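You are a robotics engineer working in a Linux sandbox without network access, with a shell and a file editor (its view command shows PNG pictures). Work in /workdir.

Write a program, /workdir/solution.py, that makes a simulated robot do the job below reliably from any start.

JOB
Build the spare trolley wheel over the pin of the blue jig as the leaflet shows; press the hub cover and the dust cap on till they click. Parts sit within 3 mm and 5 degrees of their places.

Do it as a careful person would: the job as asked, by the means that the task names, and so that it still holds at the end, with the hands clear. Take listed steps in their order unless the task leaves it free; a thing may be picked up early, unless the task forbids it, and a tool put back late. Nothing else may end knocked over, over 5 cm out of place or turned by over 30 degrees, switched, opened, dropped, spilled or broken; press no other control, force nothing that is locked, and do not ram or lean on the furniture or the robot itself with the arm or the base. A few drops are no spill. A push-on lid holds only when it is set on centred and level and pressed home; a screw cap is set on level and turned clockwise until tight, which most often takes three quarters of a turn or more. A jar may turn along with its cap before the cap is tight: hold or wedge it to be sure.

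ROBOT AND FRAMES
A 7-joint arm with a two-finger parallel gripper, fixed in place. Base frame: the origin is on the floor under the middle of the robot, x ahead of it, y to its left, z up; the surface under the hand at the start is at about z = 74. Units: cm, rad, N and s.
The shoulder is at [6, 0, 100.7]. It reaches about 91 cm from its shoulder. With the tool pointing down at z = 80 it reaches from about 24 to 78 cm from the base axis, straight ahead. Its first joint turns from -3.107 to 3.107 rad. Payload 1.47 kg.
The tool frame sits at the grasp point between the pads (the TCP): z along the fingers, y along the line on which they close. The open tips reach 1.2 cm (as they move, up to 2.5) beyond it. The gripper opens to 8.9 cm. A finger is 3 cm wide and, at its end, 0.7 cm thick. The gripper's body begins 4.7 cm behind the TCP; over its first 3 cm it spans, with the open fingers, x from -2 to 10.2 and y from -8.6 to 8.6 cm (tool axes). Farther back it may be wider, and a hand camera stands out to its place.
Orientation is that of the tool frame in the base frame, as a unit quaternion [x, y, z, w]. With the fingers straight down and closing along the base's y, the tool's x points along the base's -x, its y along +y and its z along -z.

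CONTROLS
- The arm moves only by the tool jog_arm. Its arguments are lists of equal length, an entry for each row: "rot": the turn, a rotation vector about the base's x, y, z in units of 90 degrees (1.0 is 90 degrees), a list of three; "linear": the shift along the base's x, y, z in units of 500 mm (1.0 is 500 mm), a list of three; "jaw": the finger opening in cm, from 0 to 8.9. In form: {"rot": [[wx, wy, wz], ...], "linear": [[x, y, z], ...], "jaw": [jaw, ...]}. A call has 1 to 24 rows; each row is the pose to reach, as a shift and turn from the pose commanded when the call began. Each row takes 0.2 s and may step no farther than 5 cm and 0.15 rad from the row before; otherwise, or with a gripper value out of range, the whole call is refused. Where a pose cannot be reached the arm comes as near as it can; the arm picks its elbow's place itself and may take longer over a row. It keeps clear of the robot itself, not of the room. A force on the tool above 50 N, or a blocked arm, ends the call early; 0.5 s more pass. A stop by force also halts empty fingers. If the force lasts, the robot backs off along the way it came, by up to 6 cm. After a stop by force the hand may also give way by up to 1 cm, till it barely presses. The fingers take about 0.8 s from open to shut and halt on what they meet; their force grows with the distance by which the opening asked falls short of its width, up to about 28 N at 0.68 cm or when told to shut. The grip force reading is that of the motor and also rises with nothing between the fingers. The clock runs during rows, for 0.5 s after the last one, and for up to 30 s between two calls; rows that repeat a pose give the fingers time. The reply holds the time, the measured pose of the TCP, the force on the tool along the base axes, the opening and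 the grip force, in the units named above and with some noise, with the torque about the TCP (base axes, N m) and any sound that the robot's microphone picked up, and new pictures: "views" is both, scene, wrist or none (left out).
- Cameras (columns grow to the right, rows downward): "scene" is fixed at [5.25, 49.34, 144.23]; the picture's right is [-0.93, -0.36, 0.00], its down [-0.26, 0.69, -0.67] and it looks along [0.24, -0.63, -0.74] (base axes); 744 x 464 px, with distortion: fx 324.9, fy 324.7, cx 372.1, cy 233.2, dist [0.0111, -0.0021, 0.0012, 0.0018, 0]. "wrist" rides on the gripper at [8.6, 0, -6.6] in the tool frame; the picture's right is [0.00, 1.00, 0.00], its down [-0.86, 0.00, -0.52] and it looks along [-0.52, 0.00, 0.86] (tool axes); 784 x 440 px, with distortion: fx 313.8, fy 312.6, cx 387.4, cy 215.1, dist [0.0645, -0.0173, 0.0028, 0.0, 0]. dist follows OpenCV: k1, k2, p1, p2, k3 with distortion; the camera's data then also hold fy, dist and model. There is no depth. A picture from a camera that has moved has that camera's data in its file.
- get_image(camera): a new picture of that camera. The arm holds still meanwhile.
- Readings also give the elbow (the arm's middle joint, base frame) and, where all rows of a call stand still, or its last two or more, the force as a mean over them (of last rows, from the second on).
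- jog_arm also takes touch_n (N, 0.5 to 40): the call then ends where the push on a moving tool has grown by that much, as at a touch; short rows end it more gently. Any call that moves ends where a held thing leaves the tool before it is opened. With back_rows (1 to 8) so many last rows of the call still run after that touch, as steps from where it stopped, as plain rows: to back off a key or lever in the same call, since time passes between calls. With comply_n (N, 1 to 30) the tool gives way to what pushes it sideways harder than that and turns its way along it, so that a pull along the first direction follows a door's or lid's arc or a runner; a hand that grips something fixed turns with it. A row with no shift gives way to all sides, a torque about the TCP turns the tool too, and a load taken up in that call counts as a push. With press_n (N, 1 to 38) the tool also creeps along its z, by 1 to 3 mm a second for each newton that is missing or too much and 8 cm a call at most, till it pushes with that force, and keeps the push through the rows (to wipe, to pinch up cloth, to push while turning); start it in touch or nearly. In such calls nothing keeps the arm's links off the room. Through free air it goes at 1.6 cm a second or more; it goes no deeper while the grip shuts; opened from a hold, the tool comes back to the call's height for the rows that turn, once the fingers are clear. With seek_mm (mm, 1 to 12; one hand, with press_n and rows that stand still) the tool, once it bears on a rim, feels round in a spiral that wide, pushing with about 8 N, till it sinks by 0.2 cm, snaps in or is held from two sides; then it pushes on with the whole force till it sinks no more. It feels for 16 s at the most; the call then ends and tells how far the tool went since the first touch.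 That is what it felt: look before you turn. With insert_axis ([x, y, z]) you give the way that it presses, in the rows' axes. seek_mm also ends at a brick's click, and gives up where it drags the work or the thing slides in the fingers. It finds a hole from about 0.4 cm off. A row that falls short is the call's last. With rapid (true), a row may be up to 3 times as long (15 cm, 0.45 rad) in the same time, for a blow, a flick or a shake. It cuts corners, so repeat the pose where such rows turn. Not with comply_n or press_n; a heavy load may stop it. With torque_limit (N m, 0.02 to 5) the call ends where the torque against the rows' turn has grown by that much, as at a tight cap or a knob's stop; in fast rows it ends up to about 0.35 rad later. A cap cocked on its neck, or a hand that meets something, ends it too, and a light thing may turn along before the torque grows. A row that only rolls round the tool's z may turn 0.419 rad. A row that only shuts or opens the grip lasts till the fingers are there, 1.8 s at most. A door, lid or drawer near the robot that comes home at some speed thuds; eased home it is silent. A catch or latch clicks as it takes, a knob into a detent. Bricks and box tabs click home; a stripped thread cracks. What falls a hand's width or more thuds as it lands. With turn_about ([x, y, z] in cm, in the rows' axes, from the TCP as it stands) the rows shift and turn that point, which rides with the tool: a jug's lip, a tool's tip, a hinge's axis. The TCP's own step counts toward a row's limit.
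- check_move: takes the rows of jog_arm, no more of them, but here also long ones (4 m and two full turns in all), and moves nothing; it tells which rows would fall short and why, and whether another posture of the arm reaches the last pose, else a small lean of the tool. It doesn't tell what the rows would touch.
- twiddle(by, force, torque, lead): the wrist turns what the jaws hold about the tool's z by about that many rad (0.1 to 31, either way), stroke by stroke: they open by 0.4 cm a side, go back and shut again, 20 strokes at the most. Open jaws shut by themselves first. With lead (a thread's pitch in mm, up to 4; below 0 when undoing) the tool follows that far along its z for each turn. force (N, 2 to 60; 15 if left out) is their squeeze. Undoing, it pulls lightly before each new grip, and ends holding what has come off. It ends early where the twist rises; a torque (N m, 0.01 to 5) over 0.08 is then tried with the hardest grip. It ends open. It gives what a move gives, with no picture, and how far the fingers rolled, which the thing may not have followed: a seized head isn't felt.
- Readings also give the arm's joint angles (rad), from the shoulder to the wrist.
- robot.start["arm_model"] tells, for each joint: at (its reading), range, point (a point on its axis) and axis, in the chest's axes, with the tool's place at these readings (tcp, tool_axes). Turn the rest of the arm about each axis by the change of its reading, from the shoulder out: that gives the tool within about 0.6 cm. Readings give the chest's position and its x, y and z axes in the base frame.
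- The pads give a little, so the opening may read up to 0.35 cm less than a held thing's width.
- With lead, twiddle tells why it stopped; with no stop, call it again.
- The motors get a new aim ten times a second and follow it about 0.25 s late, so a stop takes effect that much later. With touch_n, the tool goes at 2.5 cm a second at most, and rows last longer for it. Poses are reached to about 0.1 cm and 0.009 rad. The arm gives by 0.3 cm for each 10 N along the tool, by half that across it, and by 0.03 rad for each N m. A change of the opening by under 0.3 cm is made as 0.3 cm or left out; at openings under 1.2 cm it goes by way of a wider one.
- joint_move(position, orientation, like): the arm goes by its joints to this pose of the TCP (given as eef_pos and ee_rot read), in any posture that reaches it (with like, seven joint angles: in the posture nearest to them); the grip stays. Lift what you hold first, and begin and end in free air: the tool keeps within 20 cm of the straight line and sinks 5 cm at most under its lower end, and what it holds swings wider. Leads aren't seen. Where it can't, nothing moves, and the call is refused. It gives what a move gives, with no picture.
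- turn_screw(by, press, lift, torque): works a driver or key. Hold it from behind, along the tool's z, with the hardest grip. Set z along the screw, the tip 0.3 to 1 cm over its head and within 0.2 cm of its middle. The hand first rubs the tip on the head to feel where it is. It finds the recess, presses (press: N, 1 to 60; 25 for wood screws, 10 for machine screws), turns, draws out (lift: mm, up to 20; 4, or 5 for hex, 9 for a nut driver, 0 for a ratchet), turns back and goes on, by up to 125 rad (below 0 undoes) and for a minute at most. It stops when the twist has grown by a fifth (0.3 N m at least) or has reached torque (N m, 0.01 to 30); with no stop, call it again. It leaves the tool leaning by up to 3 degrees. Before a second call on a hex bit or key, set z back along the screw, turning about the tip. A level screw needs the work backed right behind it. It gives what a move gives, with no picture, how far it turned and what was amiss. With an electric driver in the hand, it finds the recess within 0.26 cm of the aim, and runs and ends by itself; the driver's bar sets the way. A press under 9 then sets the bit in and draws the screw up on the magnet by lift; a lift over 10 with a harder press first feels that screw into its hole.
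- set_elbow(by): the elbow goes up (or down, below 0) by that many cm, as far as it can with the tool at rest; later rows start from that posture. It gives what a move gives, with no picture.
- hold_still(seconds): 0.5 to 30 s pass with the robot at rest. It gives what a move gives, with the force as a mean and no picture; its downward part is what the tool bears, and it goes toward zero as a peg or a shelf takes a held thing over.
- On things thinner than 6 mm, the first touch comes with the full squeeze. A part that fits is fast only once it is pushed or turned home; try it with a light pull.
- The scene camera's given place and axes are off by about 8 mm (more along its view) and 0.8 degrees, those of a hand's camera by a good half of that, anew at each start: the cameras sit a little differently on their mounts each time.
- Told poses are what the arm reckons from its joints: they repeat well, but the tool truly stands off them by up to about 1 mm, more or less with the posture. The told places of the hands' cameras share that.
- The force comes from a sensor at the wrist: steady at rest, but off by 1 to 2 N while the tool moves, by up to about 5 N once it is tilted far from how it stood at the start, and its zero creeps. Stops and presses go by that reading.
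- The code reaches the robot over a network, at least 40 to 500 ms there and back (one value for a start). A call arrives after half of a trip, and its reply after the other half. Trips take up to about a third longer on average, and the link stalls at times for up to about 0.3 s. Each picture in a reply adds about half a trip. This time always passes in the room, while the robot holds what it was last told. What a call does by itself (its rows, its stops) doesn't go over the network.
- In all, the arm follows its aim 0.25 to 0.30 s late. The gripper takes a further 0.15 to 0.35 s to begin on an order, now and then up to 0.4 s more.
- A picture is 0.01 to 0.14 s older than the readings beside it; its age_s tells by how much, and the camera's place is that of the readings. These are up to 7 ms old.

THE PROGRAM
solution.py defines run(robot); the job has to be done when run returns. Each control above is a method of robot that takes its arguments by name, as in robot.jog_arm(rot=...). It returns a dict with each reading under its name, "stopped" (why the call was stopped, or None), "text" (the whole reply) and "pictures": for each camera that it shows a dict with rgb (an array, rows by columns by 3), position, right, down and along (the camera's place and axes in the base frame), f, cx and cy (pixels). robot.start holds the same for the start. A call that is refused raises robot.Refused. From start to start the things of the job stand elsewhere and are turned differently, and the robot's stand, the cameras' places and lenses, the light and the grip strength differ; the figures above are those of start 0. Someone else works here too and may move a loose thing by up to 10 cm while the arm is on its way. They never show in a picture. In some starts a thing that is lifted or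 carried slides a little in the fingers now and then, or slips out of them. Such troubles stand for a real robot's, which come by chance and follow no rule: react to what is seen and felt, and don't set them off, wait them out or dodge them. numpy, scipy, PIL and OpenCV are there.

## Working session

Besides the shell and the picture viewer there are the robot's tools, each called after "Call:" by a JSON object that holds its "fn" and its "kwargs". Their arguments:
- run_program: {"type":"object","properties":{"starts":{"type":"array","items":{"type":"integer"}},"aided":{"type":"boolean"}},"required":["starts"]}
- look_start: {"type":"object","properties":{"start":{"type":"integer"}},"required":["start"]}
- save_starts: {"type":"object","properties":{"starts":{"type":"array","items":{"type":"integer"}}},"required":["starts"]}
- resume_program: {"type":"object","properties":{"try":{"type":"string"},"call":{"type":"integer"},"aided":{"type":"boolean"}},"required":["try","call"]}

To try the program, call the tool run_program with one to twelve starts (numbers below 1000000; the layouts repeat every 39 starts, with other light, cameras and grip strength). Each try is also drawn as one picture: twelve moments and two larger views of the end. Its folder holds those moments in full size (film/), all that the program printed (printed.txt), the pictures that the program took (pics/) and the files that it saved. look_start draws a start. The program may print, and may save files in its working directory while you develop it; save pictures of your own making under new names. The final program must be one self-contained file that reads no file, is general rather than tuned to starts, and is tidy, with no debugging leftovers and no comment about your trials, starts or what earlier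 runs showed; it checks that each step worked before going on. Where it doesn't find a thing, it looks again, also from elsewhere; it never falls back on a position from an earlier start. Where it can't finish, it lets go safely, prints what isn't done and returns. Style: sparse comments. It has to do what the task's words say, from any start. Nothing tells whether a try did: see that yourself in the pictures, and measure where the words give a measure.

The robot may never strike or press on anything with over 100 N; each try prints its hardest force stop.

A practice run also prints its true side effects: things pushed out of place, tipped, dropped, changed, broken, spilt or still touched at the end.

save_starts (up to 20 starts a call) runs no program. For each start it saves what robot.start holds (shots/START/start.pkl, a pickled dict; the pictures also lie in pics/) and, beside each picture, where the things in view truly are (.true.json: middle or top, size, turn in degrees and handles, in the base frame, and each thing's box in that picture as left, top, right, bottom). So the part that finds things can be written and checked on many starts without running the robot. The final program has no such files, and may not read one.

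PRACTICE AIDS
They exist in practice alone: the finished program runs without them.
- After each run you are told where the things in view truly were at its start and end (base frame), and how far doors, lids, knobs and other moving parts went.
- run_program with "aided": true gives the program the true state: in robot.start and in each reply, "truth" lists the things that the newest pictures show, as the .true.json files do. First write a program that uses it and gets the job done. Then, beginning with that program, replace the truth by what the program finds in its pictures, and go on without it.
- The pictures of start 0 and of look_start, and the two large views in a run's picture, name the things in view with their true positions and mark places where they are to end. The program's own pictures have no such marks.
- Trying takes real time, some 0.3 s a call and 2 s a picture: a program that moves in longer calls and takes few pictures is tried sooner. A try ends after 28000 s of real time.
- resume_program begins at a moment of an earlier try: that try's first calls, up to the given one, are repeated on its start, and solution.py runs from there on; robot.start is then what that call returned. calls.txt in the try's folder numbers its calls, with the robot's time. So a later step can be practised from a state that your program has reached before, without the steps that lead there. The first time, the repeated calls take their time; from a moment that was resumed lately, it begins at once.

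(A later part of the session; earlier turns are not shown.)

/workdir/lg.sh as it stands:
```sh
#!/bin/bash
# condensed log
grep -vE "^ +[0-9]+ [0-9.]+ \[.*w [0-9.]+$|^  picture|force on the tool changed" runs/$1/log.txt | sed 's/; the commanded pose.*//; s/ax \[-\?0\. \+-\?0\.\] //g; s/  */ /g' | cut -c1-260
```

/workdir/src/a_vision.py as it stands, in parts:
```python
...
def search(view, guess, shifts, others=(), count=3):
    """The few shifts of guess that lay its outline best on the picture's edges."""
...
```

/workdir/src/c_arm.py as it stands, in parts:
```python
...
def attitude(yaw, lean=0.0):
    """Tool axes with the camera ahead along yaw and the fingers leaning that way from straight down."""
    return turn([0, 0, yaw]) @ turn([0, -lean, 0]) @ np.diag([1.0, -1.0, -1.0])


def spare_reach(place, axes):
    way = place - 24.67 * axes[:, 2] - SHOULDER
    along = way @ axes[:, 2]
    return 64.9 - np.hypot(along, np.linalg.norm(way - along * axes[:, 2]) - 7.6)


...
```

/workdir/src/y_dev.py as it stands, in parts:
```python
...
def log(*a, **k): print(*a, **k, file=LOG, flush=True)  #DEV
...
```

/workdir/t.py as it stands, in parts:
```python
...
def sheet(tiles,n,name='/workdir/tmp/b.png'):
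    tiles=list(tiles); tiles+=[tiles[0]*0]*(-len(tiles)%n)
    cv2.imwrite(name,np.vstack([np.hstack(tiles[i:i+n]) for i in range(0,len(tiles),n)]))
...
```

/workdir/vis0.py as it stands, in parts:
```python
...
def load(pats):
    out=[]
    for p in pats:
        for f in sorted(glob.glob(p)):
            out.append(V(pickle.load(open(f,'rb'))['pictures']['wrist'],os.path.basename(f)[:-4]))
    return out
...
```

```bash
cd /workdir && grep -B7 -A4 "thud" runs/028_start215/log.txt | cut -c1-170; echo; ./lg.sh 028_start211 | sed -n '/STEP cap 0/,$p' | cut -c1-170 | head -40; python - <<'E'
exec(open('/workdir/t.py').read()); exec(open('/workdir/src/c_arm.py').read())
for last,h in ((-1.15,7.4),(1.25,3.2)):
  for off in (1.4,1.57-0.25*np.sign(last),1.57-0.35*np.sign(last)):
    a=attitude(off,last); r=[]
    for d in (40,52,64,68):
        p=np.array([6+d,0,74+h])-a[:,2]*[2.5,2.5,0]; r.append((round(spare_reach(p,a),1),round(spare_reach(p-10*a[:,2],a),1)))
    print(last,round(off,2),r)
E
```

```text
    101 177.1 [ 53.66 -22.77  80.45] F [-0.2  0.  -0.3] w 3.41
  picture 27
hover tyre [ 50.94 -27.29  74.03] ax [0. 0.] m 0.65 lean -0.00 ('TRUE', ([50.9, -27.3, 75.2], 0, -17.0))
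    103 178.7 [ 53.66 -22.76  80.45] F [-0.3  0.  -0.1] w 3.41
    104 180.8 [ 53.71 -22.8   77.87] F [-0.3 -0.1 -0.2] w 3.41
    105 182.4 [ 53.71 -22.79  77.87] F [-0.18 -0.15 -0.03] w 1.87
    106 183.8 [ 53.67 -22.77  79.85] F [ 0.   0.2 -1.6] w 1.92
    107 185.6 [ 50.1  -18.67  87.93] F [-0.1 -0.2 -0.2] w 0.0 heard: thud stopped in row 4: the held thing left the tool; the commanded pose is now the measured one
    108 191.4 [ 50.16 -18.67  78.92] F [-0.8  0.1  1.9] w 0.0 stopped in row 24: the force on the tool changed by as much as was asked; the commanded pose now lies on the
    109 193.1 [ 50.14 -18.66  78.91] F [-0.22  0.07  0.2 ] w 1.2
    110 194.9 [ 50.18 -18.66  86.02] F [0.1 0.  0. ] w 1.2
    111 195.8 [ 50.15 -18.62  86.97] F [ 0.   0.1 -0.2] w 1.2

STEP cap 0
close 0.43 cap [77.2 -0.23 74. ] ax [ 0. -0.] m 0.73
hover cap [77.2 -0.23 74. ] ax [ 0. -0.] m 0.62 lean 0.15 ('TRUE', ([77.1, -0.2, 74.6], 0, 108.0))
STEP cap 1
loose spacer [42. -6.] 0.24; spacer [49. -4.] 0.22; spacer [86. 36.] 0.21; spacer [70. 8.] 0.21; spacer [87. 13.] 0.20; bearing [62. 58.] 0.23; cap [77. -0.] 0.79;
close 0.48 cap [77.17 -0.17 74.01] m 0.74
hover cap [77.2 -0.17 74.01] m 0.83 lean 0.15 ('TRUE', ([77.1, -0.2, 74.6], 0, 108.0))
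STEP cap 3
loose spacer [42. -6.] 0.24; spacer [49. -4.] 0.22; spacer [86. 36.] 0.21; spacer [70. 8.] 0.21; spacer [87. 13.] 0.20; bearing [62. 58.] 0.23; cap [77. -0.] 0.82;
close 0.58 cap [77.14 -0.26 74.01] ax [ 0. -0.] m 0.71
hover cap [77.15 -0.25 74.01] ax [ 0. -0.] m 0.72 lean 0.15 ('TRUE', ([77.1, -0.2, 74.6], 0, 108.0))
STEP cap 5
loose spacer [42. -6.] 0.24; spacer [49. -4.] 0.22; spacer [86. 36.] 0.21; spacer [70. 8.] 0.21; spacer [87. 13.] 0.20; bearing [62. 58.] 0.23; cap [77. -0.] 0.82;
close 0.45 cap [77.19 -0.25 74. ] ax [ 0. -0.] m 0.72
hover cap [77.17 -0.21 74.01] ax [ 0. -0.] m 0.64 lean 0.15 ('TRUE', ([77.1, -0.2, 74.6], 0, 108.0))
sight cap [52.34 24.41 83.07] ax [-0.1 0.4] m 0.00 | cap [52.34 24.41 82.99] ax [0.3 0.2] m 0.74 [52.35 24.41 83.65] ('TRUE', ([52.3, 24.5, 83.7], 0, 136.0))
lowered to 4.3
inspect cap [55.49 25.96 79.09] ax [0.1 0.1] m 0.88 level 3.89 ('TRUE', ([55.4, 26.0, 79.7], 0, 134.0))
 353 625.2 [55.47 26.02 82.7 ] F [-5.13 -3.28 19.55] w 2.48 heard: snap
pressed True 3.69 [-5.13 -3.28 19.55]
inspect cap [55.49 25.95 78.98] ax [-0.1 -0. ] m 0.83 level 3.78 ('TRUE', ([55.4, 26.0, 79.6], 0, 134.0))
-1.15 1.4 [(np.float64(20.0), np.float64(13.8)), (np.float64(9.7), np.float64(4.2)), (np.float64(-1.2), np.float64(-6.2)), (np.float64(-4.9), np.float64(-9.7))]
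-1.15 1.82 [(np.float64(29.7), np.float64(25.7)), (np.float64(19.8), np.float64(17.2)), (np.float64(9.1), np.float64(7.5)), (np.float64(5.5), np.float64(4.0))]
-1.15 1.92 [(np.float64(32.1), np.float64(28.8)), (np.float64(22.3), np.float64(20.5)), (np.float64(11.6), np.float64(10.9)), (np.float64(7.9), np.float64(7.5))]
1.25 1.4 [(np.float64(25.6), np.float64(21.3)), (np.float64(16.1), np.float64(12.9)), (np.float64(5.7), np.float64(3.4)), (np.float64(2.2), np.float64(0.0))]
1.25 1.32 [(np.float64(27.5), np.float64(23.7)), (np.float64(18.1), np.float64(15.6)), (np.float64(7.8), np.float64(6.1)), (np.float64(4.2), np.float64(2.8))]
1.25 1.22 [(np.float64(29.9), np.float64(26.8)), (np.float64(20.6), np.float64(18.9)), (np.float64(10.3), np.float64(9.6)), (np.float64(6.7), np.float64(6.3))]
```

```bash
cd /workdir && sed -n '/STEP cap 0/,/^sight/p' runs/028_start211/log.txt | grep -A4 "^hover" | cut -c1-150; grep -n "picture" runs/028_start211/log.txt | tail -20 | head -3;  sed -n '/STEP cap 0/,/^sight/p' runs/028_start211/log.txt | grep -B1 "^hover\|^close" | grep picture | tr '\n' ' '; ls runs/028_start211 | tail -2
```

```text
hover cap [77.2  -0.23 74.  ] ax [ 0. -0.] m 0.62 lean 0.15 ('TRUE', ([77.1, -0.2, 74.6], 0, 108.0))
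    281 458.6 [76.96 -0.25 79.26] F [ 0.6 -0.6 -0.1] w 6.67
    282 460.1 [76.99 -0.18 78.49] F [ 0.4 -0.7 -0.2] w 6.67 stopped in row 4: the force on the tool changed by as much as was asked; the commanded pos
    283 460.9 [77.01 -0.32 79.3 ] F [ 0.6 -0.6 -0.4] w 6.67
    284 462.2 [77.01 -0.32 79.3 ] F [ 0.48 -0.08 -0.23] w 7.89
--
hover cap [77.2  -0.17 74.01] ax [0. 0.] m 0.83 lean 0.15 ('TRUE', ([77.1, -0.2, 74.6], 0, 108.0))
    298 502.4 [77.   -0.37 79.31] F [ 0.2 -0.7 -0.3] w 6.67
    299 504.0 [77.09 -0.42 78.45] F [ 0.4 -0.4 -0.2] w 6.67 stopped in row 5: the force on the tool changed by as much as was asked; the commanded pos
    300 504.9 [77.03 -0.14 79.29] F [ 0.5 -0.7 -0.4] w 6.67
    301 506.1 [77.04 -0.25 79.28] F [ 0.58 -0.53 -0.38] w 7.89
--
hover cap [77.15 -0.25 74.01] ax [ 0. -0.] m 0.72 lean 0.15 ('TRUE', ([77.1, -0.2, 74.6], 0, 108.0))
    315 546.0 [77.04 -0.03 79.38] F [ 0.3 -1.   0. ] w 6.67
    316 547.4 [77.01 -0.09 78.73] F [ 0.6 -0.7 -0.6] w 6.67 stopped in row 4: the force on the tool changed by as much as was asked; the commanded pos
    317 548.3 [77.03 -0.03 79.32] F [ 0.6 -0.4 -0.6] w 6.67
    318 549.5 [77.03 -0.03 79.32] F [ 0.71 -0.6  -0.54] w 7.89
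--
hover cap [77.17 -0.21 74.01] ax [ 0. -0.] m 0.64 lean 0.15 ('TRUE', ([77.1, -0.2, 74.6], 0, 108.0))
    332 589.8 [77.   -0.18 79.36] F [ 0.5 -0.7 -0.1] w 6.67
    333 591.8 [76.97 -0.14 76.72] F [ 1.  -0.5 -0.4] w 6.67
    334 593.9 [76.97 -0.14 76.72] F [ 0.93 -0.53 -0.41] w 5.08
    335 595.1 [76.97 -0.15 78.65] F [ 0.8 -0.8 -0.7] w 5.08
296:  picture 47
311:  picture 48
334:  picture 49
  picture 50   picture 51   picture 54   picture 55   picture 58   picture 59   picture 62   picture 63 v065.pkl
v066.pkl
```

```bash
cd /workdir && cat > e28.py <<'E'
exec(open('t.py').read())
T=[]
for n in (50,51,59,63):
    d=pickle.load(open(f'runs/028_start211/v{n:03d}.pkl','rb')); p=d['pictures']['wrist']; T.append(cv2.resize(p['rgb'][:,:,::-1],None,fx=.7,fy=.7,interpolation=cv2.INTER_AREA))
    print(n,p['position'],[(t['centre'],t.get('size'),t['yaw'],t['tilt']) for t in d['truth'] if 'leaflet' in t['name']])
sheet(T,2)
E
python e28.py; grep -h "^cal" runs/028_start211/log.txt; grep -c "" runs/028_start211/log.txt; python - <<'E'
import glob,re
# picks whose descent was stopped early, over all natural runs
for f in sorted(glob.glob('/workdir/runs/02[058]_*/log.txt')+glob.glob('/workdir/runs/03[45]_*/log.txt')):
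    L=open(f).read().split('\n')
    for i,l in enumerate(L):
        if l.startswith('hover') and 'force on the tool changed' in L[i+2]:
            z=[float(re.search(r'\[(.*?)\]',L[i+k])[1].split()[2]) for k in (1,2,3)]
            print(f[14:26],l[:60],z)
E
```

```text
50 [84.5  -0.28 94.42] [([82.9, -26.0, 87.3], [42.0, 19.3, 26.5], -90.0, 0), ([86.4, 26.0, 87.3], [42.0, 19.3, 26.5], -90.0, 0)]
51 [84.5  -0.28 87.05] [([83.0, -26.2, 87.3], [42.0, 19.3, 26.5], -90.0, 0), ([86.4, 26.0, 87.3], [42.0, 19.3, 26.5], -90.0, 0)]
59 [81.02 -6.39 87.24] [([86.6, 26.2, 87.3], [42.0, 19.3, 26.5], -90.0, 0), ([85.1, -27.1, 87.3], [42.0, 19.3, 26.5], -95.0, 0)]
63 [84.51 -0.15 87.2 ] [([85.1, -27.1, 87.3], [42.0, 19.3, 26.5], -95.0, 0), ([86.8, 26.4, 87.3], [42.0, 19.3, 26.5], -89.0, 0)]
cal [-0.16  0.    0.13 -0.43  0.42 -0.94] jig [55.51 25.99 74.  ] ax [0. 0.] m 1.00
440
020_start133 hover cap [77.28 -0.15 74.02] ax [ 0. -0.] m 0.69 lean 0.20  [79.39, 78.12, 78.22]
028_start211 hover cap [77.2  -0.23 74.  ] ax [ 0. -0.] m 0.62 lean 0.15  [79.26, 78.49, 79.3]
028_start211 hover cap [77.2  -0.17 74.01] ax [0. 0.] m 0.83 lean 0.15 (' [79.31, 78.45, 79.29]
028_start211 hover cap [77.15 -0.25 74.01] ax [ 0. -0.] m 0.72 lean 0.15  [79.38, 78.73, 79.32]
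028_start214 hover cap [60.52  9.29 72.86] ax [-14.2   8.9] m 0.32 lean 0 [78.46, 76.93, 78.4]
```

View /workdir/tmp/b.png

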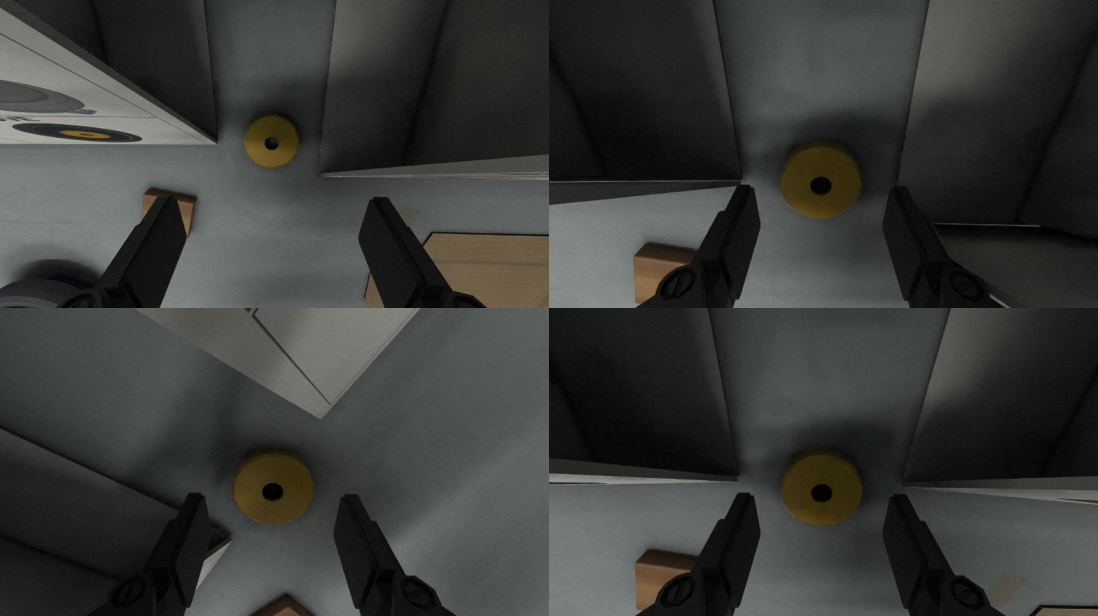

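```bash
cd /workdir && cat > nudge.py <<'E'
import sys,glob,pickle,numpy as np
PARTS=('sleeve','bearing','spacer','dish','tyre','cover','dust cap')
for d in sorted(sum((glob.glob(f'runs/{r}_*') for r in sys.argv[1:]),[])):
    first={}; worst={}
    for f in sorted(glob.glob(d+'/v*.pkl')):
        for t in pickle.load(open(f,'rb')).get('truth') or []:
            n=t['name']
            if any(p in n for p in PARTS) or not any(k in n for k in ('leaflet','carton','peg block')): continue
            c=np.array(t['centre']); first.setdefault(n,c); m=np.linalg.norm(c-first[n])
            if m>worst.get(n,(0.15,))[0]: worst[n]=(round(m,1),worst.get(n,(0,f[-7:-4]))[1])
    s=int(d.split('start')[1]); print(d[5:],s%39,{k:(float(v[0]),v[1]) for k,v in worst.items()},[first[k][:2].tolist() for k in ('wheel leaflet','box leaflet') if k in first])
E
python nudge.py 020 025 028 030
```

```text
020_start130 13 {} [[85.4, 2.1], [82.9, -46.0]]
020_start131 14 {} [[86.1, 22.8], [82.9, -31.0]]
020_start132 15 {} [[86.3, 28.0], [82.9, -26.0]]
020_start133 16 {'box leaflet': (1.0, '049')} [[86.4, 26.0], [82.9, -26.0]]
020_start134 17 {} [[91.4, 6.0], [87.9, -46.0]]
020_start135 18 {} [[87.0, 20.4], [82.9, -31.0]]
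020_start136 19 {} [[95.7, 20.3]]
020_start137 20 {} [[75.2, -60.6], [40.2, -91.1]]
020_start138 21 {} [[86.5, 24.3]]
020_start139 22 {} [[91.4, 8.9], [87.9, -46.0]]
020_start79 1 {} [[91.4, 21.0]]
020_start98 20 {} [[75.2, -60.6], [40.2, -91.1]]
025_start164 8 {} [[89.7, 21.3], [87.9, -41.0]]
025_start165 9 {} [[96.5, 20.5], [92.9, -41.0]]
025_start166 10 {} [[92.3, 17.3]]
025_start168 12 {} [[85.5, 8.6]]
025_start180 24 {} [[96.0, 9.9], [92.9, -36.0]]
025_start183 27 {} [[85.7, 19.3], [82.9, -36.0]]
025_start186 30 {} [[91.7, 9.5], [87.9, -41.0]]
025_start187 31 {} [[86.7, 11.5]]
025_start188 32 {} [[86.8, 17.7], [82.9, -31.0]]
025_start189 33 {} [[90.0, 16.8]]
025_start192 36 {'wheel leaflet': (0.3, '049')} [[86.5, 16.3], [82.9, -31.0]]
025_start194 38 {} [[91.9, 23.1], [87.9, -31.0]]
028_start210 15 {} [[86.3, 28.0], [82.9, -26.0]]
028_start211 16 {'box leaflet': (2.5, '051'), 'wheel leaflet': (0.6, '059')} [[86.4, 26.0], [82.9, -26.0]]
028_start212 17 {} [[91.4, 6.0], [87.9, -46.0]]
028_start213 18 {} [[87.0, 20.4], [82.9, -31.0]]
028_start214 19 {} [[95.7, 20.3]]
028_start215 20 {} [[75.2, -60.6], [40.2, -91.1]]
028_start216 21 {} [[86.5, 24.3]]
028_start217 22 {} [[91.4, 9.0], [87.9, -46.0]]
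028_start218 23 {} [[96.5, 24.4]]
028_start219 24 {} [[96.0, 9.9], [92.9, -36.0]]
028_start220 25 {} [[86.2, 14.7], [82.9, -41.0]]
028_start221 26 {} [[85.1, 10.3]]
030_start200 5 {} [[86.9, 2.5], [82.9, -46.0]]
030_start201 6 {} [[91.4, 16.0], [87.9, -36.0]]
030_start202 7 {'peg block': (0.2, '017')} [[89.2, 33.9], [87.9, -26.0]]
030_start203 8 {} [[89.7, 21.3], [87.9, -41.0]]
030_start204 9 {} [[96.5, 20.5], [92.9, -41.0]]
030_start205 10 {'cable carton': (0.8, '070')} [[92.3, 17.3], [87.9, -41.0]]
030_start206 11 {} [[100.3, 13.3]]
030_start207 12 {} [[85.5, 8.6]]
```

```bash
cd /workdir && ls && wc -l src/*.py && cat src/c_arm.py
```

```text
__pycache__
ba0.py
build.sh
cal0.npy
devlib.py
e1.py
e10.py
e11.py
e12.py
e13.py
e14.py
e15.py
e16.py
e17.py
e18.py
e19.py
e2.py
e20.py
e21.py
e22.py
e23.py
e24.py
e25.py
e26.py
e27.py
e28.py
e3.py
e4.py
e5.py
e6.py
e7.py
e8.py
e9.py
ev.py
ev2.py
jigs.py
kin.py
layouts.pkl
lg.sh
nudge.py
pfit.py
pics
pr.py
prof.py
runs
shots
sm.py
sol_v1.py
sol_v2.py
sol_v3.py
sol_v4.py
sol_v6.py
sol_v7.py
solution.py
src
src_v2
src_v4
src_v5
start0
t.py
tmp
tr.py
vis0.py
x1.py
x2.py
x3.py
x4.py
x5.py
x6.py
x7.py
x8.py
x9.py
  336 src/a_vision.py
  174 src/b_find.py
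   82 src/c_arm.py
  512 src/d_job.py
   28 src/y_dev.py
 1132 total


SHOULDER = np.array([6.0, 0.0, 100.7])
OPEN = 8.9


def bearing_of(point):
    return float(np.arctan2(point[1] - SHOULDER[1], point[0] - SHOULDER[0]))


def attitude(yaw, lean=0.0):
    """Tool axes with the camera ahead along yaw and the fingers leaning that way from straight down."""
    return turn([0, 0, yaw]) @ turn([0, -lean, 0]) @ np.diag([1.0, -1.0, -1.0])


def spare_reach(place, axes):
    way = place - 24.67 * axes[:, 2] - SHOULDER
    along = way @ axes[:, 2]
    return 64.9 - np.hypot(along, np.linalg.norm(way - along * axes[:, 2]) - 7.6)


class Arm:
    """Keeps track of the commanded pose, so that moves can be given in the base frame."""

    def __init__(self, robot):
        self.robot, self.jaw, self.clicks, self.swung = robot, OPEN, 0, False
        self.note(robot.start)
        self.place, self.axes = self.told
        picture = robot.start['pictures']['wrist']
        camera = np.array([picture['right'], picture['down'], picture['along']]).T
        self.mount = self.axes.T @ camera, self.axes.T @ (picture['position'] - self.place)
        self.correction = np.zeros(6)

    def note(self, reply):
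        self.reply = reply
        self.told = np.array(reply['eef_pos'], float), Rotation.from_quat(reply['ee_rot']).as_matrix()
        self.force = np.array(reply.get('mean force') or reply['wrist_force'], float)
        self.width = reply['width']
        self.clicks += any(sound in reply['text'].partition('heard')[2] for sound in ('snap', 'click'))
        log('   ', CALLS[0], reply['time'], self.told[0], 'F', self.force, 'w', self.width, *extra(reply), *(['Q', np.array(reply['joint angles']), reply['elbow']] if self.told[1][2, 2] > -0.6 else []))  #DEV

    @property
    def twisted(self):
        """Whether the elbow has gone to the side or the wrist has flipped over."""
        joints = self.reply['joint angles']
        return abs(joints[2]) > 1.2 or abs(joints[4]) > 2.0 or joints[5] < -0.5

    def swing(self, place, axes):
        """Goes by the joints into the posture with the elbow up."""
        self.note(self.robot.joint_move(position=place.tolist(), orientation=Rotation.from_matrix(axes).as_quat().tolist(),
                                        like=[bearing_of(place), 0, 0, 1.8, 0, 1.3, 0]))
        self.place, self.axes, self.swung = place, axes, True

    def rows(self, poses, **options):
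        """Runs up to 24 rows. Tells whether all of them were run."""
        spins = [Rotation.from_matrix(axes @ self.axes.T).as_rotvec() for _, axes in poses]
        self.note(self.robot.jog_arm(rot=[(spin / (np.pi / 2)).tolist() for spin in spins], jaw=[float(self.jaw)] * len(poses),
                                     linear=[((place - self.place) / 50).tolist() for place, _ in poses], **options))
        done = not self.reply['stopped'] and 'out of reach' not in self.reply['text']
        self.place, self.axes = poses[-1] if done else self.told
        return done

    def go(self, place, axes=None, step=3.0, **options):
        """Moves in a straight line, step cm a row. Tells whether it got there."""
        axes = self.axes if axes is None else axes
        spin = Rotation.from_matrix(axes @ self.axes.T).as_rotvec()
        count = int(max(np.linalg.norm(place - self.place) / step, np.linalg.norm(spin) / 0.12)) + 1
        poses = [(self.place + k * (place - self.place), turn(k * spin) @ self.axes) for k in np.arange(1, count + 1) / count]
        return all(self.rows(poses[i:i + 24], **options) for i in range(0, count, 24))

    def grip(self, jaw):
        self.jaw = np.clip(jaw, 0, OPEN)
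        self.rows([(self.place, self.axes)])

    def rest(self):
        self.note(self.robot.hold_still(seconds=0.5))
        return self.force

    def look(self):
        reply = self.robot.get_image(camera='wrist')
        keep(reply, self)  #DEV
        return View(reply['pictures']['wrist'], self.mount, self.correction, self.width)
```

```bash
cd /workdir && cat src/d_job.py
```

```text
PIN_TIP = TABLE + HEIGHT['jig']
# A part whose underside is higher above the jig's plate than this still rests on the sleeve's end.
PERCHED = HEIGHT['sleeve'] - 0.35
# The leaflet's order: each part with its seat above the jig's plate.
STEPS = [('sleeve', 0), ('bearing', 0), ('spacer', 1.0), ('dish', 0), ('tyre', 0.7), ('cover', 2.03), ('bearing', 3.61), ('cap', 3.65)]
CLICKS = ('cover', 'cap')
# Width between the pads, height of the fingers' lowest corner, rise of their end allowed at the part, shift sideways.
GRIP = {'sleeve': (1.2, 2.6, 0.9, 0), 'bearing': (3.2, 0.17, 0.1, 0), 'spacer': (1.8, 0.6, 0.6, 0), 'dish': (4.0, 1.2, 0.6, 0),
        'tyre': (1.75, 1.35, 0.1, 5.28), 'cover': (4.4, 1.72, 0.1, 0), 'cap': (5.07, 0.2, 0.2, 0),
        'upturned dish': (3.76, 2.6, 0.05, 0), 'upturned cover': (0.5, 1.6, 0.1, 4.25), 'upturned cap': (5.07, 0.2, 0.2, 0)}
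# For turning a part over: the hand's lean as it grips, its lean as it lets go, and the TCP's height then.
OVERTURN = {'upturned dish': (-0.7, 1.25, 3.2), 'upturned cover': (-0.7, 1.25, 3.2), 'upturned cap': (1.0, -1.15, 7.4)}
# For pressing a part home: the opening, the height of the face that the finger tips bear on, and the most force.
PRESS = {'bearing': (1.7, 1.0, 38), 'dish': (2.4, 3.0, 30), 'tyre': (OPEN, 2.46, 30), 'cover': (5.2, 1.58, 42), 'cap': (2.4, 1.32, 42)}
# Views of the jig for the camera's calibration: the tool's turn, and its place from the jig in its own axes.
CALIBRATION = [(0, (0, 0, -24)), (0, (-7, 0, -11)), (-1.3, (0, 0, -11)), (0, (-2, 10, -11)), (0, (-2, -10, -11)),
               (1.3, (0, 0, -11)), (0, (4, 0, -11))]


class Stuck(Exception):
    pass


def clearance(place, axes, opening, points):
    """Least distance from the hand to these points."""
    q, half, tip = (points - place) @ axes, opening / 2, tip_reach(opening)
    q[:, 1] = abs(q[:, 1])
    boxes = [((-1.5, half, -5), (1.5, half + 0.7, tip)), ((-1.5, half, -5), (1.5, half + 1.3, tip - 1.9)),
             ((-1.7, 0, -5), (1.7, half + 2.9, tip - 4.3)), ((-1.7, 0, -5), (1.7, half + 4.5, tip - 5.6)),
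             ((-2, 0, -20), (10.2, 8.6, -4.7)), ((-4.5, 0, -30), (4.5, 4.5, -7.7))]
    return min(np.linalg.norm(q - np.clip(q, low, high), axis=1).min() for low, high in boxes)


def grip_place(part, axes, side):
    width, low, rise, shift = GRIP[part.kind]
    if part.lying:
        end = part.middle + part.axis * np.sign(part.axis[:2] @ axes[:2, 0]) * (HEIGHT[part.kind] / 2 - 0.4)
        return end + UP * (0.17 - RADIUS[part.kind]) - axes @ [1.5, 0, tip_reach(width)]
    slope = axes[:, 0] @ part.axis
    inset = min(1.5, rise / (abs(slope) + 1e-6))
    return part.base + part.axis * (low + inset * abs(slope)) - axes @ [(inset - 1.5) * np.sign(slope), side * shift, tip_reach(width)]


def grip_choices(part, tries, needed_lean):
    """Ways to hold the tool to a part, each with a cost that changes from try to try."""
    bearing = bearing_of(part.middle)
    if part.lying:
        # Leaning back here lets the hand stand the tube up without getting down to the table.
        for way in (part.axis, -part.axis):
            spin = np.angle((way[0] + 1j * way[1]) * np.exp(-1j * bearing))
            for lean in (-0.45, -0.35, -0.25, -0.15):
                cost = lean + 3 * way[2] + (0.1, 0.1, -0.2)[tries % 3] * abs(spin)
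                yield cost, attitude(bearing + np.clip(spin, -2.9, 2.9), lean), 1
        return
    liked_spin = (0, 0, 0.9, 0.9, -0.9, -0.9)[tries % 6]
    tipped = turn(unit(np.cross(UP, part.axis)) * part.tilt)
    for spin in np.arange(-11, 12) * 0.2 if part.tilt > 0.3 else np.arange(-8, 9) * 0.2:
        for side in (1, -1) if GRIP[part.kind][3] else (1,):
            if part.kind in OVERTURN and part.tilt < 0.2 and abs(spin) > 0.9:
                yield -0.1 * abs(spin) - 0.3, tipped @ attitude(bearing + spin, OVERTURN[part.kind][0]), side
            for lean in np.arange(17) * 0.05:
                axes = tipped @ attitude(bearing + spin, lean)
                cost = lean + 2 * max(0, needed_lean - lean) + 0.1 * abs(spin - liked_spin)
                cost += 3 * max(0, -axes[2, 0] - 0.15) + max(0, abs(axes[2, 1]) - 0.3) + 9 * max(0, axes[2, 2] + 0.53)
                yield cost, axes, side


class Job:
    def __init__(self, robot):
        self.arm = Arm(robot)
        self.stack, self.loose, self.tops, self.undone = [], [], [], []
        self.held, self.fall, self.spin, self.tries = None, None, 0.0, 0

    @property
    def pin(self):
        return self.stack[0].base

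    @property
    def outward(self):
        return unit((self.pin - SHOULDER) * [1, 1, 0])

    @property
    def guard(self):
        """Once things are not where they were, the empty hand moves so that a touch stops it."""
        return {'touch_n': 10} if self.tries else {}

    def travel(self, place, axes, above=PIN_TIP + 6, **options):
        """Up, across and down."""
        arm = self.arm
        level = max(above, min(arm.place[2], place[2]))
        way = [(np.r_[arm.place[:2], max(level, arm.place[2])], arm.axes), (np.r_[place[:2], max(level, place[2])], axes), (place, axes)]
        return all(arm.go(p, a, **options) for p, a in way if np.linalg.norm(p - arm.place) + np.linalg.norm(a - arm.axes) > 1e-3)

    def rise(self, height=PIN_TIP + 5):
        for _ in range(3):
            if self.arm.place[2] < height - 0.1:
                self.arm.go(np.r_[self.arm.place[:2], height], step=1.5)

    def overview(self, bearing, distance=57, height=31):
        place = np.array([SHOULDER[0] + distance * np.cos(bearing), distance * np.sin(bearing), TABLE + height])
        if self.arm.swung:
            self.travel(place, attitude(bearing, 0.5))
        if self.arm.twisted or not self.arm.swung:
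            self.arm.swing(place, attitude(bearing, 0.5))
        return self.arm.look()

    def find_jig(self):
        arm = self.arm
        for bearing in (0.3, -0.25, 0.8, -0.8, 0.05, 1.3, -1.3):
            jig = TopView(self.overview(bearing)).spots('jig')[0]
            log('jig', show(jig))  #DEV
            if jig.match < 0.3:
                continue
            views = [self.overview(bearing_of(jig.base))]
            for spin, offset in CALIBRATION:
                axes = attitude(bearing_of(jig.base) + spin)
                arm.go(jig.base + axes @ offset, axes)
                views.append(arm.look())
            correction, jig = calibrate(views, jig)
            log('cal', correction * [1, 1, 1, 100, 100, 100], show(jig))  #DEV
            if jig.match > 0.7:
                arm.correction, self.stack = correction, [jig]
                return
        raise Stuck('the blue jig was not found')

    def spots(self, top, kind):
        found = top.spots(kind)
        if self.tries and kind in TUBES:
            found += top.lying_spots(kind, self.stack[0])
        for other in ('upturned ' + kind, 'stray ' + kind):
            if self.tries and other in RINGS:
                found += [Body(kind, spot.base, match=spot.match) for spot in top.spots(other)]
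        return [spot for spot in found if spot.match > 0.2 and (1 if spot.lying else 3) < flat_distance(spot.middle, self.pin) < 45
                and flat_distance(spot.middle, SHOULDER) < 90]

    def survey(self, kinds, looks):
        """Lists where loose parts of these kinds seem to lie."""
        self.tops = [TopView(self.overview(bearing_of(self.pin) + spin, distance)) for spin, distance in looks]
        found = [spot for top in self.tops for kind in kinds for spot in self.spots(top, kind)]
        self.loose = [part for part in self.loose if part.kind not in kinds]
        for part in sorted(found, key=lambda part: -part.match):
            if all(flat_distance(part.middle, other.middle) > (3 if other.kind == part.kind else 2) for other in self.loose):
                self.loose.append(part)
        log('loose', *[f'{p.kind} {p.base[:2].round()} {p.match:.2f};' for p in self.loose])  #DEV

    def neighbours(self, part):
        return [other for other in self.loose if other.match > 0.4 and flat_distance(other.middle, part.middle) > 2]

    def plan_grip(self, part):
        """The way to hold the tool that is in reach, keeps clear of the other things and leans least."""
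        points = np.vstack([body.outline(part.base + UP * 9)[0] for body in self.stack + self.neighbours(part)])
        # Leaning adds reach, and lifts the camera off the leaflet behind the jig.
        lean = max((flat_distance(part.base, SHOULDER) - 66) / 30, min(((part.base - self.pin) @ self.outward - 13) / 20, 0.35))
        options = []
        for cost, axes, side in grip_choices(part, self.tries, lean):
            place = grip_place(part, axes, side)
            cost += max(0, 1.5 - spare_reach(place, axes))
            cost += max(0, 1.2 - clearance(place, axes, GRIP[part.kind][0] + 1.6, points))
            options.append((cost, axes, side))
        return min(options, key=lambda option: option[0])[1:]

    def close_look(self, guess):
        """Looks for the part from just above where it should be."""
        too_far = max(0, (guess.middle - self.pin) @ self.outward - 20)
        upright = Body(guess.kind, np.r_[guess.middle[:2], guess.base[2]] - too_far * self.outward)
        axes, side = self.plan_grip(upright)
        self.arm.jaw = OPEN
        self.travel(grip_place(upright, axes, side) + UP * 10, axes, **self.guard)
        view, found = self.arm.look(), []
        for spot in self.spots(TopView(view), guess.kind):
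            part = locate(view, spot, 0.4, self.stack)
            if self.tries and guess.kind not in TUBES:
                askew = locate_askew(view, spot, self.stack)
                part = askew if askew.match > max(part.match + 0.15, 0.4) else part
                part = either_way(part, lambda kind: locate(view, Body(kind, spot.base), 0.6, self.stack))
            log('close', round(spot.match, 2), show(part))  #DEV
            doubt = max(0, 1 - spot.match - part.match)
            if part.match > 0.25 and doubt < 0.28:
                found.append((flat_distance(part.middle, guess.middle) + 40 * doubt, part))
        found = [part for _, part in sorted(found, key=lambda option: option[0])]
        if any(part.lying for part in found):
            # From one side alone, a standing tube looks much like a lying one.
            self.arm.go(self.arm.place + axes[:, 1] * 8 * (-1) ** self.tries, **self.guard)
            views = [view, self.arm.look()]
            found = [best_of(locate_fallen(views, part, self.stack) if part.lying else
                             refine(views, part, (0.3, 0.3, 0.05), others=self.stack) for part in found)]
            log('fallen', show(found[0]), found[0].middle, round(np.degrees(found[0].tilt)), truth(self.arm, guess.kind, found[0]))  #DEV
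        return found[0] if found else None

    def look_round(self, kind, point):
        """Looks for a flat part where it fell."""
        self.arm.jaw = OPEN
        views = [self.overview(bearing_of(point) + spin, flat_distance(point, SHOULDER) - 6, 18) for spin in (0.03, -0.15)]
        find = lambda kind: locate_dropped(views, kind, np.r_[point[:2], TABLE])
        part = either_way(find(kind), find)
        log('dropped', show(part), part.middle, round(np.degrees(part.tilt)), truth(self.arm, kind, part))  #DEV
        return part if part.match > 0.3 else None

    def seek(self, kind):
        fall, self.fall = self.fall, None
        part = self.look_round(kind, fall) if fall is not None and kind not in TUBES else None
        if part:
            return part
        for looks in ((), ((-0.3, 49), (0.3, 49)), ((0, 42), (-0.55, 57), (0.55, 57)), ((-0.15, 64), (0.15, 64))):
            if looks:
                self.survey([kind], looks)
            guesses = [part for part in self.loose if part.kind == kind and (self.tries or part.match > 0.3)]
            for guess in sorted(guesses, key=lambda part: -part.match)[:3]:
                self.loose.remove(guess)
                part = self.close_look(guess)
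                if part:
                    return part
            self.tries += 1
        raise Stuck(f'the {kind} was not found')

    def pick(self, part):
        """Grips the part and lifts it. Tells whether it came along."""
        arm, (width, low, _, shift) = self.arm, GRIP[part.kind]
        axes, side = self.plan_grip(part)
        hover = UP * 5 if part.lying else part.axis * (HEIGHT[part.kind] - low + 1.5 + min(part.tilt, 0.3) * RADIUS[part.kind])
        arm.jaw = width + 1.6
        if not self.travel(grip_place(part, axes, side) + hover, axes, **self.guard):
            return False
        part = locate(arm.look(), part, 0.5, self.stack, lean=0.05 if part.tilt > 0.01 else 1e-4)
        log('hover', show(part), 'lean %.2f' % np.arcsin(axes[2, 0]), truth(arm, part.kind, part))  #DEV
        place = grip_place(part, axes, side)
        if part.match < 0.22 or not arm.go(place + hover):
            return False
        arm.go(place, step=0.4, touch_n=6)
        if np.linalg.norm(arm.place - place) > (0.25 if part.lying else 0.5):
            arm.go(place + hover, step=1.5)
            return False
        arm.grip(0)
        if abs(arm.width - width) > 0.4:
            return False
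        # The pads centre the part and set it square to their closing line.
        held = part.moved(arm.told[1].T, -arm.told[1].T @ arm.told[0])
        axis = unit(held.axis * [1, 0, 1]) * (np.sign(held.axis[0]) if part.lying else 1)
        self.held = Body(part.kind, held.middle * [1, 0, 1] + [0, side * shift, 0] - axis * HEIGHT[part.kind] / 2, axis)
        arm.go(arm.place + UP * 2, step=0.7)
        self.spin = 0.0
        if part.lying and self.holds():
            # The hand has to lie nearly flat to stand the tube up; pointing across keeps the forearm off the table.
            self.spin = -np.copysign(1.2, bearing_of(self.pin))
            self.travel(self.pin + UP * 20, attitude(bearing_of(self.pin)))
        return self.holds()

    def holds(self):
        return self.held is not None and abs(self.arm.width - GRIP[self.held.kind][0]) < 0.5

    def carried(self):
        return self.held.moved(self.arm.told[1], self.arm.told[0])

    def let_go(self):
        self.held = None
        self.arm.grip(self.arm.width + 1.2)
        self.rise()
        if self.arm.twisted:
            self.overview(bearing_of(self.pin))

    def pose_for(self, point, spin=0.0):
        """The tool pose that stands the held part upright on point."""
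        held = self.held
        axes = attitude(bearing_of(self.pin) + self.spin + spin, np.arctan2(held.axis[0], -held.axis[2]))
        axes = turn(np.cross(axes @ held.axis, UP)) @ axes
        return point - axes @ held.base, axes

    def sight(self):
        """Holds the part upright beside the pin and measures how it sits in the fingers."""
        back = self.outward * (min(RADIUS[self.held.kind], 4) + 1)
        place, axes = self.pose_for(np.r_[self.pin[:2], PIN_TIP + 2] - back)
        if not (self.travel(place, axes, place[2]) and self.holds()):
            return False
        view = self.arm.look()
        guess = self.held.moved(view.tool_axes, view.tool)
        seen = locate(view, guess, 0.4, lean=0.02) if self.spin else locate_held(view, guess)
        log('sight', show(guess), '|', show(seen), seen.middle, truth(self.arm, seen.kind, seen))  #DEV
        self.held = seen.moved(view.tool_axes.T, -view.tool_axes.T @ view.tool)
        return seen.match > 0.25 or seen.kind in TUBES or self.tries > 2

    def work_down(self, pose, level_now, seat, limit, turn_above, click=False):
        """Pushes down step by step; against resistance the hand circles, and above that level it also turns."""
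        arm, clicks = self.arm, self.arm.clicks
        zero = arm.rest()[2]
        arm.go(*pose(seat - 0.3, 0), step=0.25, touch_n=3)
        aim = lowest = level_now()
        spin = force = drag = idle = 0
        wanted = limit if click else 8
        for count in range(70):
            stuck = level_now() > lowest - 0.06
            drag = drag if stuck else force
            if arm.clicks > clicks if click else level_now() < seat + 0.15 and force > min(drag + 3, 0.8 * limit):
                return True
            idle = idle + 1 if stuck and force > 0.8 * limit else 0
            wanted = min(limit, wanted + 2.5 * (stuck and force > wanted - 4))
            lowest = min(lowest, level_now())
            if idle > 6 or lowest < seat - 0.9 or 'blocked' in str(arm.reply['stopped']):
                return False
            drop = np.clip((wanted - force) / 25, -0.3, 0.35)
            turning = (0.09 if count % 28 < 14 else -0.09) * (force > 4 and lowest > turn_above)
            radius = 0.05 * idle + 0.07 * (force > 4)
            poses = []
            for k in (0.2, 0.4, 0.6, 0.8, 1, 1, 1) if radius else (0.5, 1, 1, 1):
                place, axes = pose(aim - k * drop, spin + k * turning)
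                phase = 2.5 * np.pi * k + count
                poses.append((place - 0.015 * force * self.outward + radius * (k < 1) * np.array([np.cos(phase), np.sin(phase), 0]), axes))
            arm.rows(poses)
            aim, spin, force = aim - drop, spin + turning, arm.force[2] - zero
            if arm.reply['stopped']:
                aim = level_now()
        return False

    def insert(self, seat):
        """Brings the held part down over the pin and lets it go there. Tells whether that worked."""
        arm = self.arm
        level_now = lambda: self.carried().base[2] - PLATE
        pose = lambda level, spin=0: self.pose_for(np.r_[aim, PLATE + level], spin)
        clear, threaded = PIN_TIP - PLATE + 2, HEIGHT['sleeve'] + 0.3
        for offset in (0, 0, 0.25, -0.25):
            if not self.sight():
                return False
            aim = target = (self.pin + offset * self.outward)[:2]
            arm.go(*pose(clear))
            if arm.go(*pose(threaded), step=0.3, touch_n=3.5):
                for _ in range(3):
                    miss = target - self.carried().base[:2]
                    if np.linalg.norm(miss) > 0.035:
                        aim = aim + 0.7 * miss
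                        arm.go(*pose(threaded))
                # A bearing is so close a fit that it binds at some angles.
                for spin in np.arange(7 if self.held.kind == 'bearing' else 1) * 0.12:
                    if spin:
                        log('NOTE turn', round(level_now(), 2))  #DEV
                        arm.rows([pose(threaded, spin - 0.12)] * 2 + [pose(threaded, spin)] * 2)
                    arm.go(*pose(seat - 0.3, spin), step=0.12, touch_n=3.5)
                    if level_now() < PERCHED or not self.holds():
                        break
            log('lowered to', round(level_now(), 2))  #DEV
            if not self.holds():
                return False
            if level_now() < threaded - 0.05:
                if self.held.kind in TUBES and level_now() > seat + 0.1:
                    self.work_down(pose, level_now, seat, 10, 0)
                    log('worked to', round(level_now(), 2))  #DEV
                self.let_go()
                return True
            arm.go(*pose(clear), step=1)
        return False

    def free_spot(self, part, radius=0):
        """The nearest bare place on the table that takes the part, or at least that radius, clear of the wheel."""
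        radius, options = max(radius, RADIUS[part.kind]), []
        for top in self.tops:
            points, room = top.points[::7, ::7], top.room(part)[::7, ::7] - radius
            distance = lambda point: np.linalg.norm(points - point[:2], axis=-1)
            for other in self.neighbours(part) + [Body('tyre', self.pin)]:
                room = np.minimum(room, distance(other.base) - RADIUS[other.kind] - radius)
            cost = distance(part.base) + 20 * np.maximum(3 - room, 0) + 5 * np.maximum(abs(distance(SHOULDER) - 52) - 12, 0)
            cost += 5 * np.maximum(distance(self.pin) - 22, 0)
            best = np.unravel_index(cost.argmin(), cost.shape)
            options.append((cost[best], *points[best]))
        log('spot', np.array(min(options)))  #DEV
        return np.r_[min(options)[1:], TABLE]

    def put_down(self, spot):
        arm = self.arm
        place = arm.place + spot - self.carried().base
        self.travel(place + UP * 10, arm.axes, 0)
        arm.go(place - UP * 0.5, step=0.4, touch_n=3)
        self.let_go()

    def turn_over(self, part):
        """Grips an upturned part leaning one way, and sets it on its edge leaning the other way, so that it tips over."""
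        arm, (first, last, height) = self.arm, OVERTURN[part.kind]
        self.fall = spot = self.free_spot(part, 7)
        if not self.pick(part):
            self.fall = part.middle
            return self.let_go()
        lean = np.arctan2(self.held.axis[0], -self.held.axis[2])
        log('NOTE flip', round(lean, 2), spot)  #DEV
        if abs(lean - first) > 0.15:
            return self.put_down(spot)
        axes = attitude(bearing_of(spot) + np.copysign(1.4, np.cross(spot - SHOULDER, arm.axes[:, 0])[2]), last)
        place = spot + UP * height - axes[:, 2] * [2.5, 2.5, 0]
        self.travel(place + UP * 10, axes, PIN_TIP + 9)
        arm.go(place, step=0.5, touch_n=3)
        arm.grip(arm.width + 1.0)
        arm.go(arm.place - 10 * axes[:, 2], step=0.7, touch_n=10)
        self.let_go()

    def make_room(self, kinds, radius):
        """Moves aside the loose parts that lie within radius of the pin."""
        crowds = lambda part, gap: flat_distance(part.base, self.pin) < radius + RADIUS[part.kind] + gap
        for _ in range(6):
            self.survey(kinds, ((0.2, 57), (-0.2, 57)))
            near = [self.close_look(part) for part in self.loose if part.kind in kinds and crowds(part, 1.2)]
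            near = [part for part in near if part and crowds(part, 0.8)]
            if not near:
                return
            log('NOTE room', near[0].kind)  #DEV
            spot = self.free_spot(near[0])
            if self.pick(near[0]):
                self.put_down(spot)
            else:
                self.let_go()

    def inspect(self, kind, seat, spin=0.0):
        """The part as it sits on the pin."""
        self.arm.jaw = OPEN
        self.travel(self.pin + UP * 13, attitude(bearing_of(self.pin) + spin), 0)
        view = self.arm.look()
        guess = Body(kind, np.r_[self.pin[:2], PLATE + seat])
        starts = [guess] + search(view, guess, np.arange(-0.3, 6 - seat, 0.06)[:, None] * UP, self.stack)
        part = best_of(refine([view], start, (0.05, 0.05, 0.3), 0.05, self.stack) for start in starts)
        log('inspect', show(part), 'level', round(part.base[2] - PLATE, 2), truth(self.arm, kind, part))  #DEV
        return part

    def press(self, part, seat):
        """Presses the part on with both finger tips. Tells whether it was felt or heard to go home."""
        arm = self.arm
        jaw, face, limit = PRESS[part.kind]
        above = PLATE + face + tip_reach(jaw)
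        pose = lambda level, spin: (np.r_[self.pin[:2], above + level], attitude(bearing_of(self.pin) + spin))
        level_now = lambda: arm.told[0][2] - above
        arm.jaw = jaw
        arm.go(*pose(level_now(), 0))
        arm.go(*pose(part.base[2] - PLATE + 0.8 + RADIUS[part.kind] * np.sin(part.tilt), 0), step=0.5, touch_n=5)
        done = self.work_down(pose, level_now, seat, limit, PERCHED, part.kind in CLICKS)
        log('pressed', done, round(level_now(), 2), arm.force)  #DEV
        self.rise()
        return done

    def fetch(self, kind, seat):
        """Brings a part of that kind onto the pin. Tells whether it seems to be there."""
        log('STEP', kind, self.tries); checkpoint(self)  #DEV
        part = self.seek(kind)
        if part.kind == kind and self.pick(part) and self.insert(seat):
            return True
        self.loose = [other for other in self.loose if other.kind != kind]
        if part.kind != kind:
            self.turn_over(part)
        elif self.holds():
            self.loose.append(Body(kind, self.free_spot(part)))
            self.put_down(self.loose[-1].base)
        elif self.held:
            self.fall = self.carried().middle
            self.loose.append(Body(kind, np.r_[self.fall[:2], TABLE]))
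            log('NOTE SLIP', self.carried().base)  #DEV
            self.let_go()
            return flat_distance(self.loose[-1].base, self.pin) < 2 and self.inspect(kind, seat).match > 0.45
        else:
            self.let_go()
        return False

    def settle(self, kind, seat):
        """Sees that the part is down on its seat, and helps it there. Tells whether it is on the pin at all."""
        pressed = False
        for spin in (0, 0, 0.7, -0.7, 0.3):
            part = self.inspect(kind, seat, spin)
            seen, gap = part.match > 0.25, part.base[2] - PLATE - seat
            down = seen and part.tilt < 0.15 and -0.6 < gap < (0.4 if pressed or kind in CLICKS else 0.22)
            if (down or not seen) if pressed else (down and kind not in CLICKS):
                return True
            if kind in PRESS and part.tilt < 0.2 and (gap < 0.7 or kind not in CLICKS):
                pressed = self.press(part, seat)
            elif seen:
                log('NOTE regrip')  #DEV
                if not (self.pick(part) and self.insert(seat)):
                    if self.holds():
                        raise Stuck(f'the {kind} could not be set straight')
                    self.let_go()
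        if down:
            self.undone.append(f'the {kind} was not heard to click')
        elif seen:
            raise Stuck(f'the {kind} is not down on its seat')
        return seen

    def build(self):
        self.find_jig()
        self.survey(list(dict(STEPS)), ((0.25, 57), (-0.25, 57)))
        for kind, seat in STEPS:
            self.fall, self.tries = None, 0
            if kind == 'dish':
                self.make_room(['tyre', 'cover', 'bearing', 'cap'], RADIUS['dish'])
            if kind == 'tyre':
                self.make_room(['cover', 'bearing', 'cap'], RADIUS['tyre'])
            while not (self.fetch(kind, seat) and self.settle(kind, seat)):
                self.tries += 1
                if self.tries > 9:
                    raise Stuck(f'the {kind} could not be put on the pin')
            self.stack.append(Body(kind, np.r_[self.pin[:2], PLATE + seat]))

    def withdraw(self):
        if self.holds():
            self.rise()
            self.put_down(self.free_spot(self.carried()))
        self.let_go()
        self.rise(TABLE + 25)


def run(robot):
    robot = Counted(robot)  #DEV
    job = Job(robot)
    for action in (job.build, job.withdraw):
        try:
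            action()
        except (Stuck, robot.Refused) as trouble:
            job.undone.append(str(trouble))
    job.undone += [f'the {kind} is not fitted' for kind, _ in STEPS[max(len(job.stack) - 1, 0):]]
    print('Not done: ' + '; '.join(job.undone) if job.undone else 'The wheel is built.')
```

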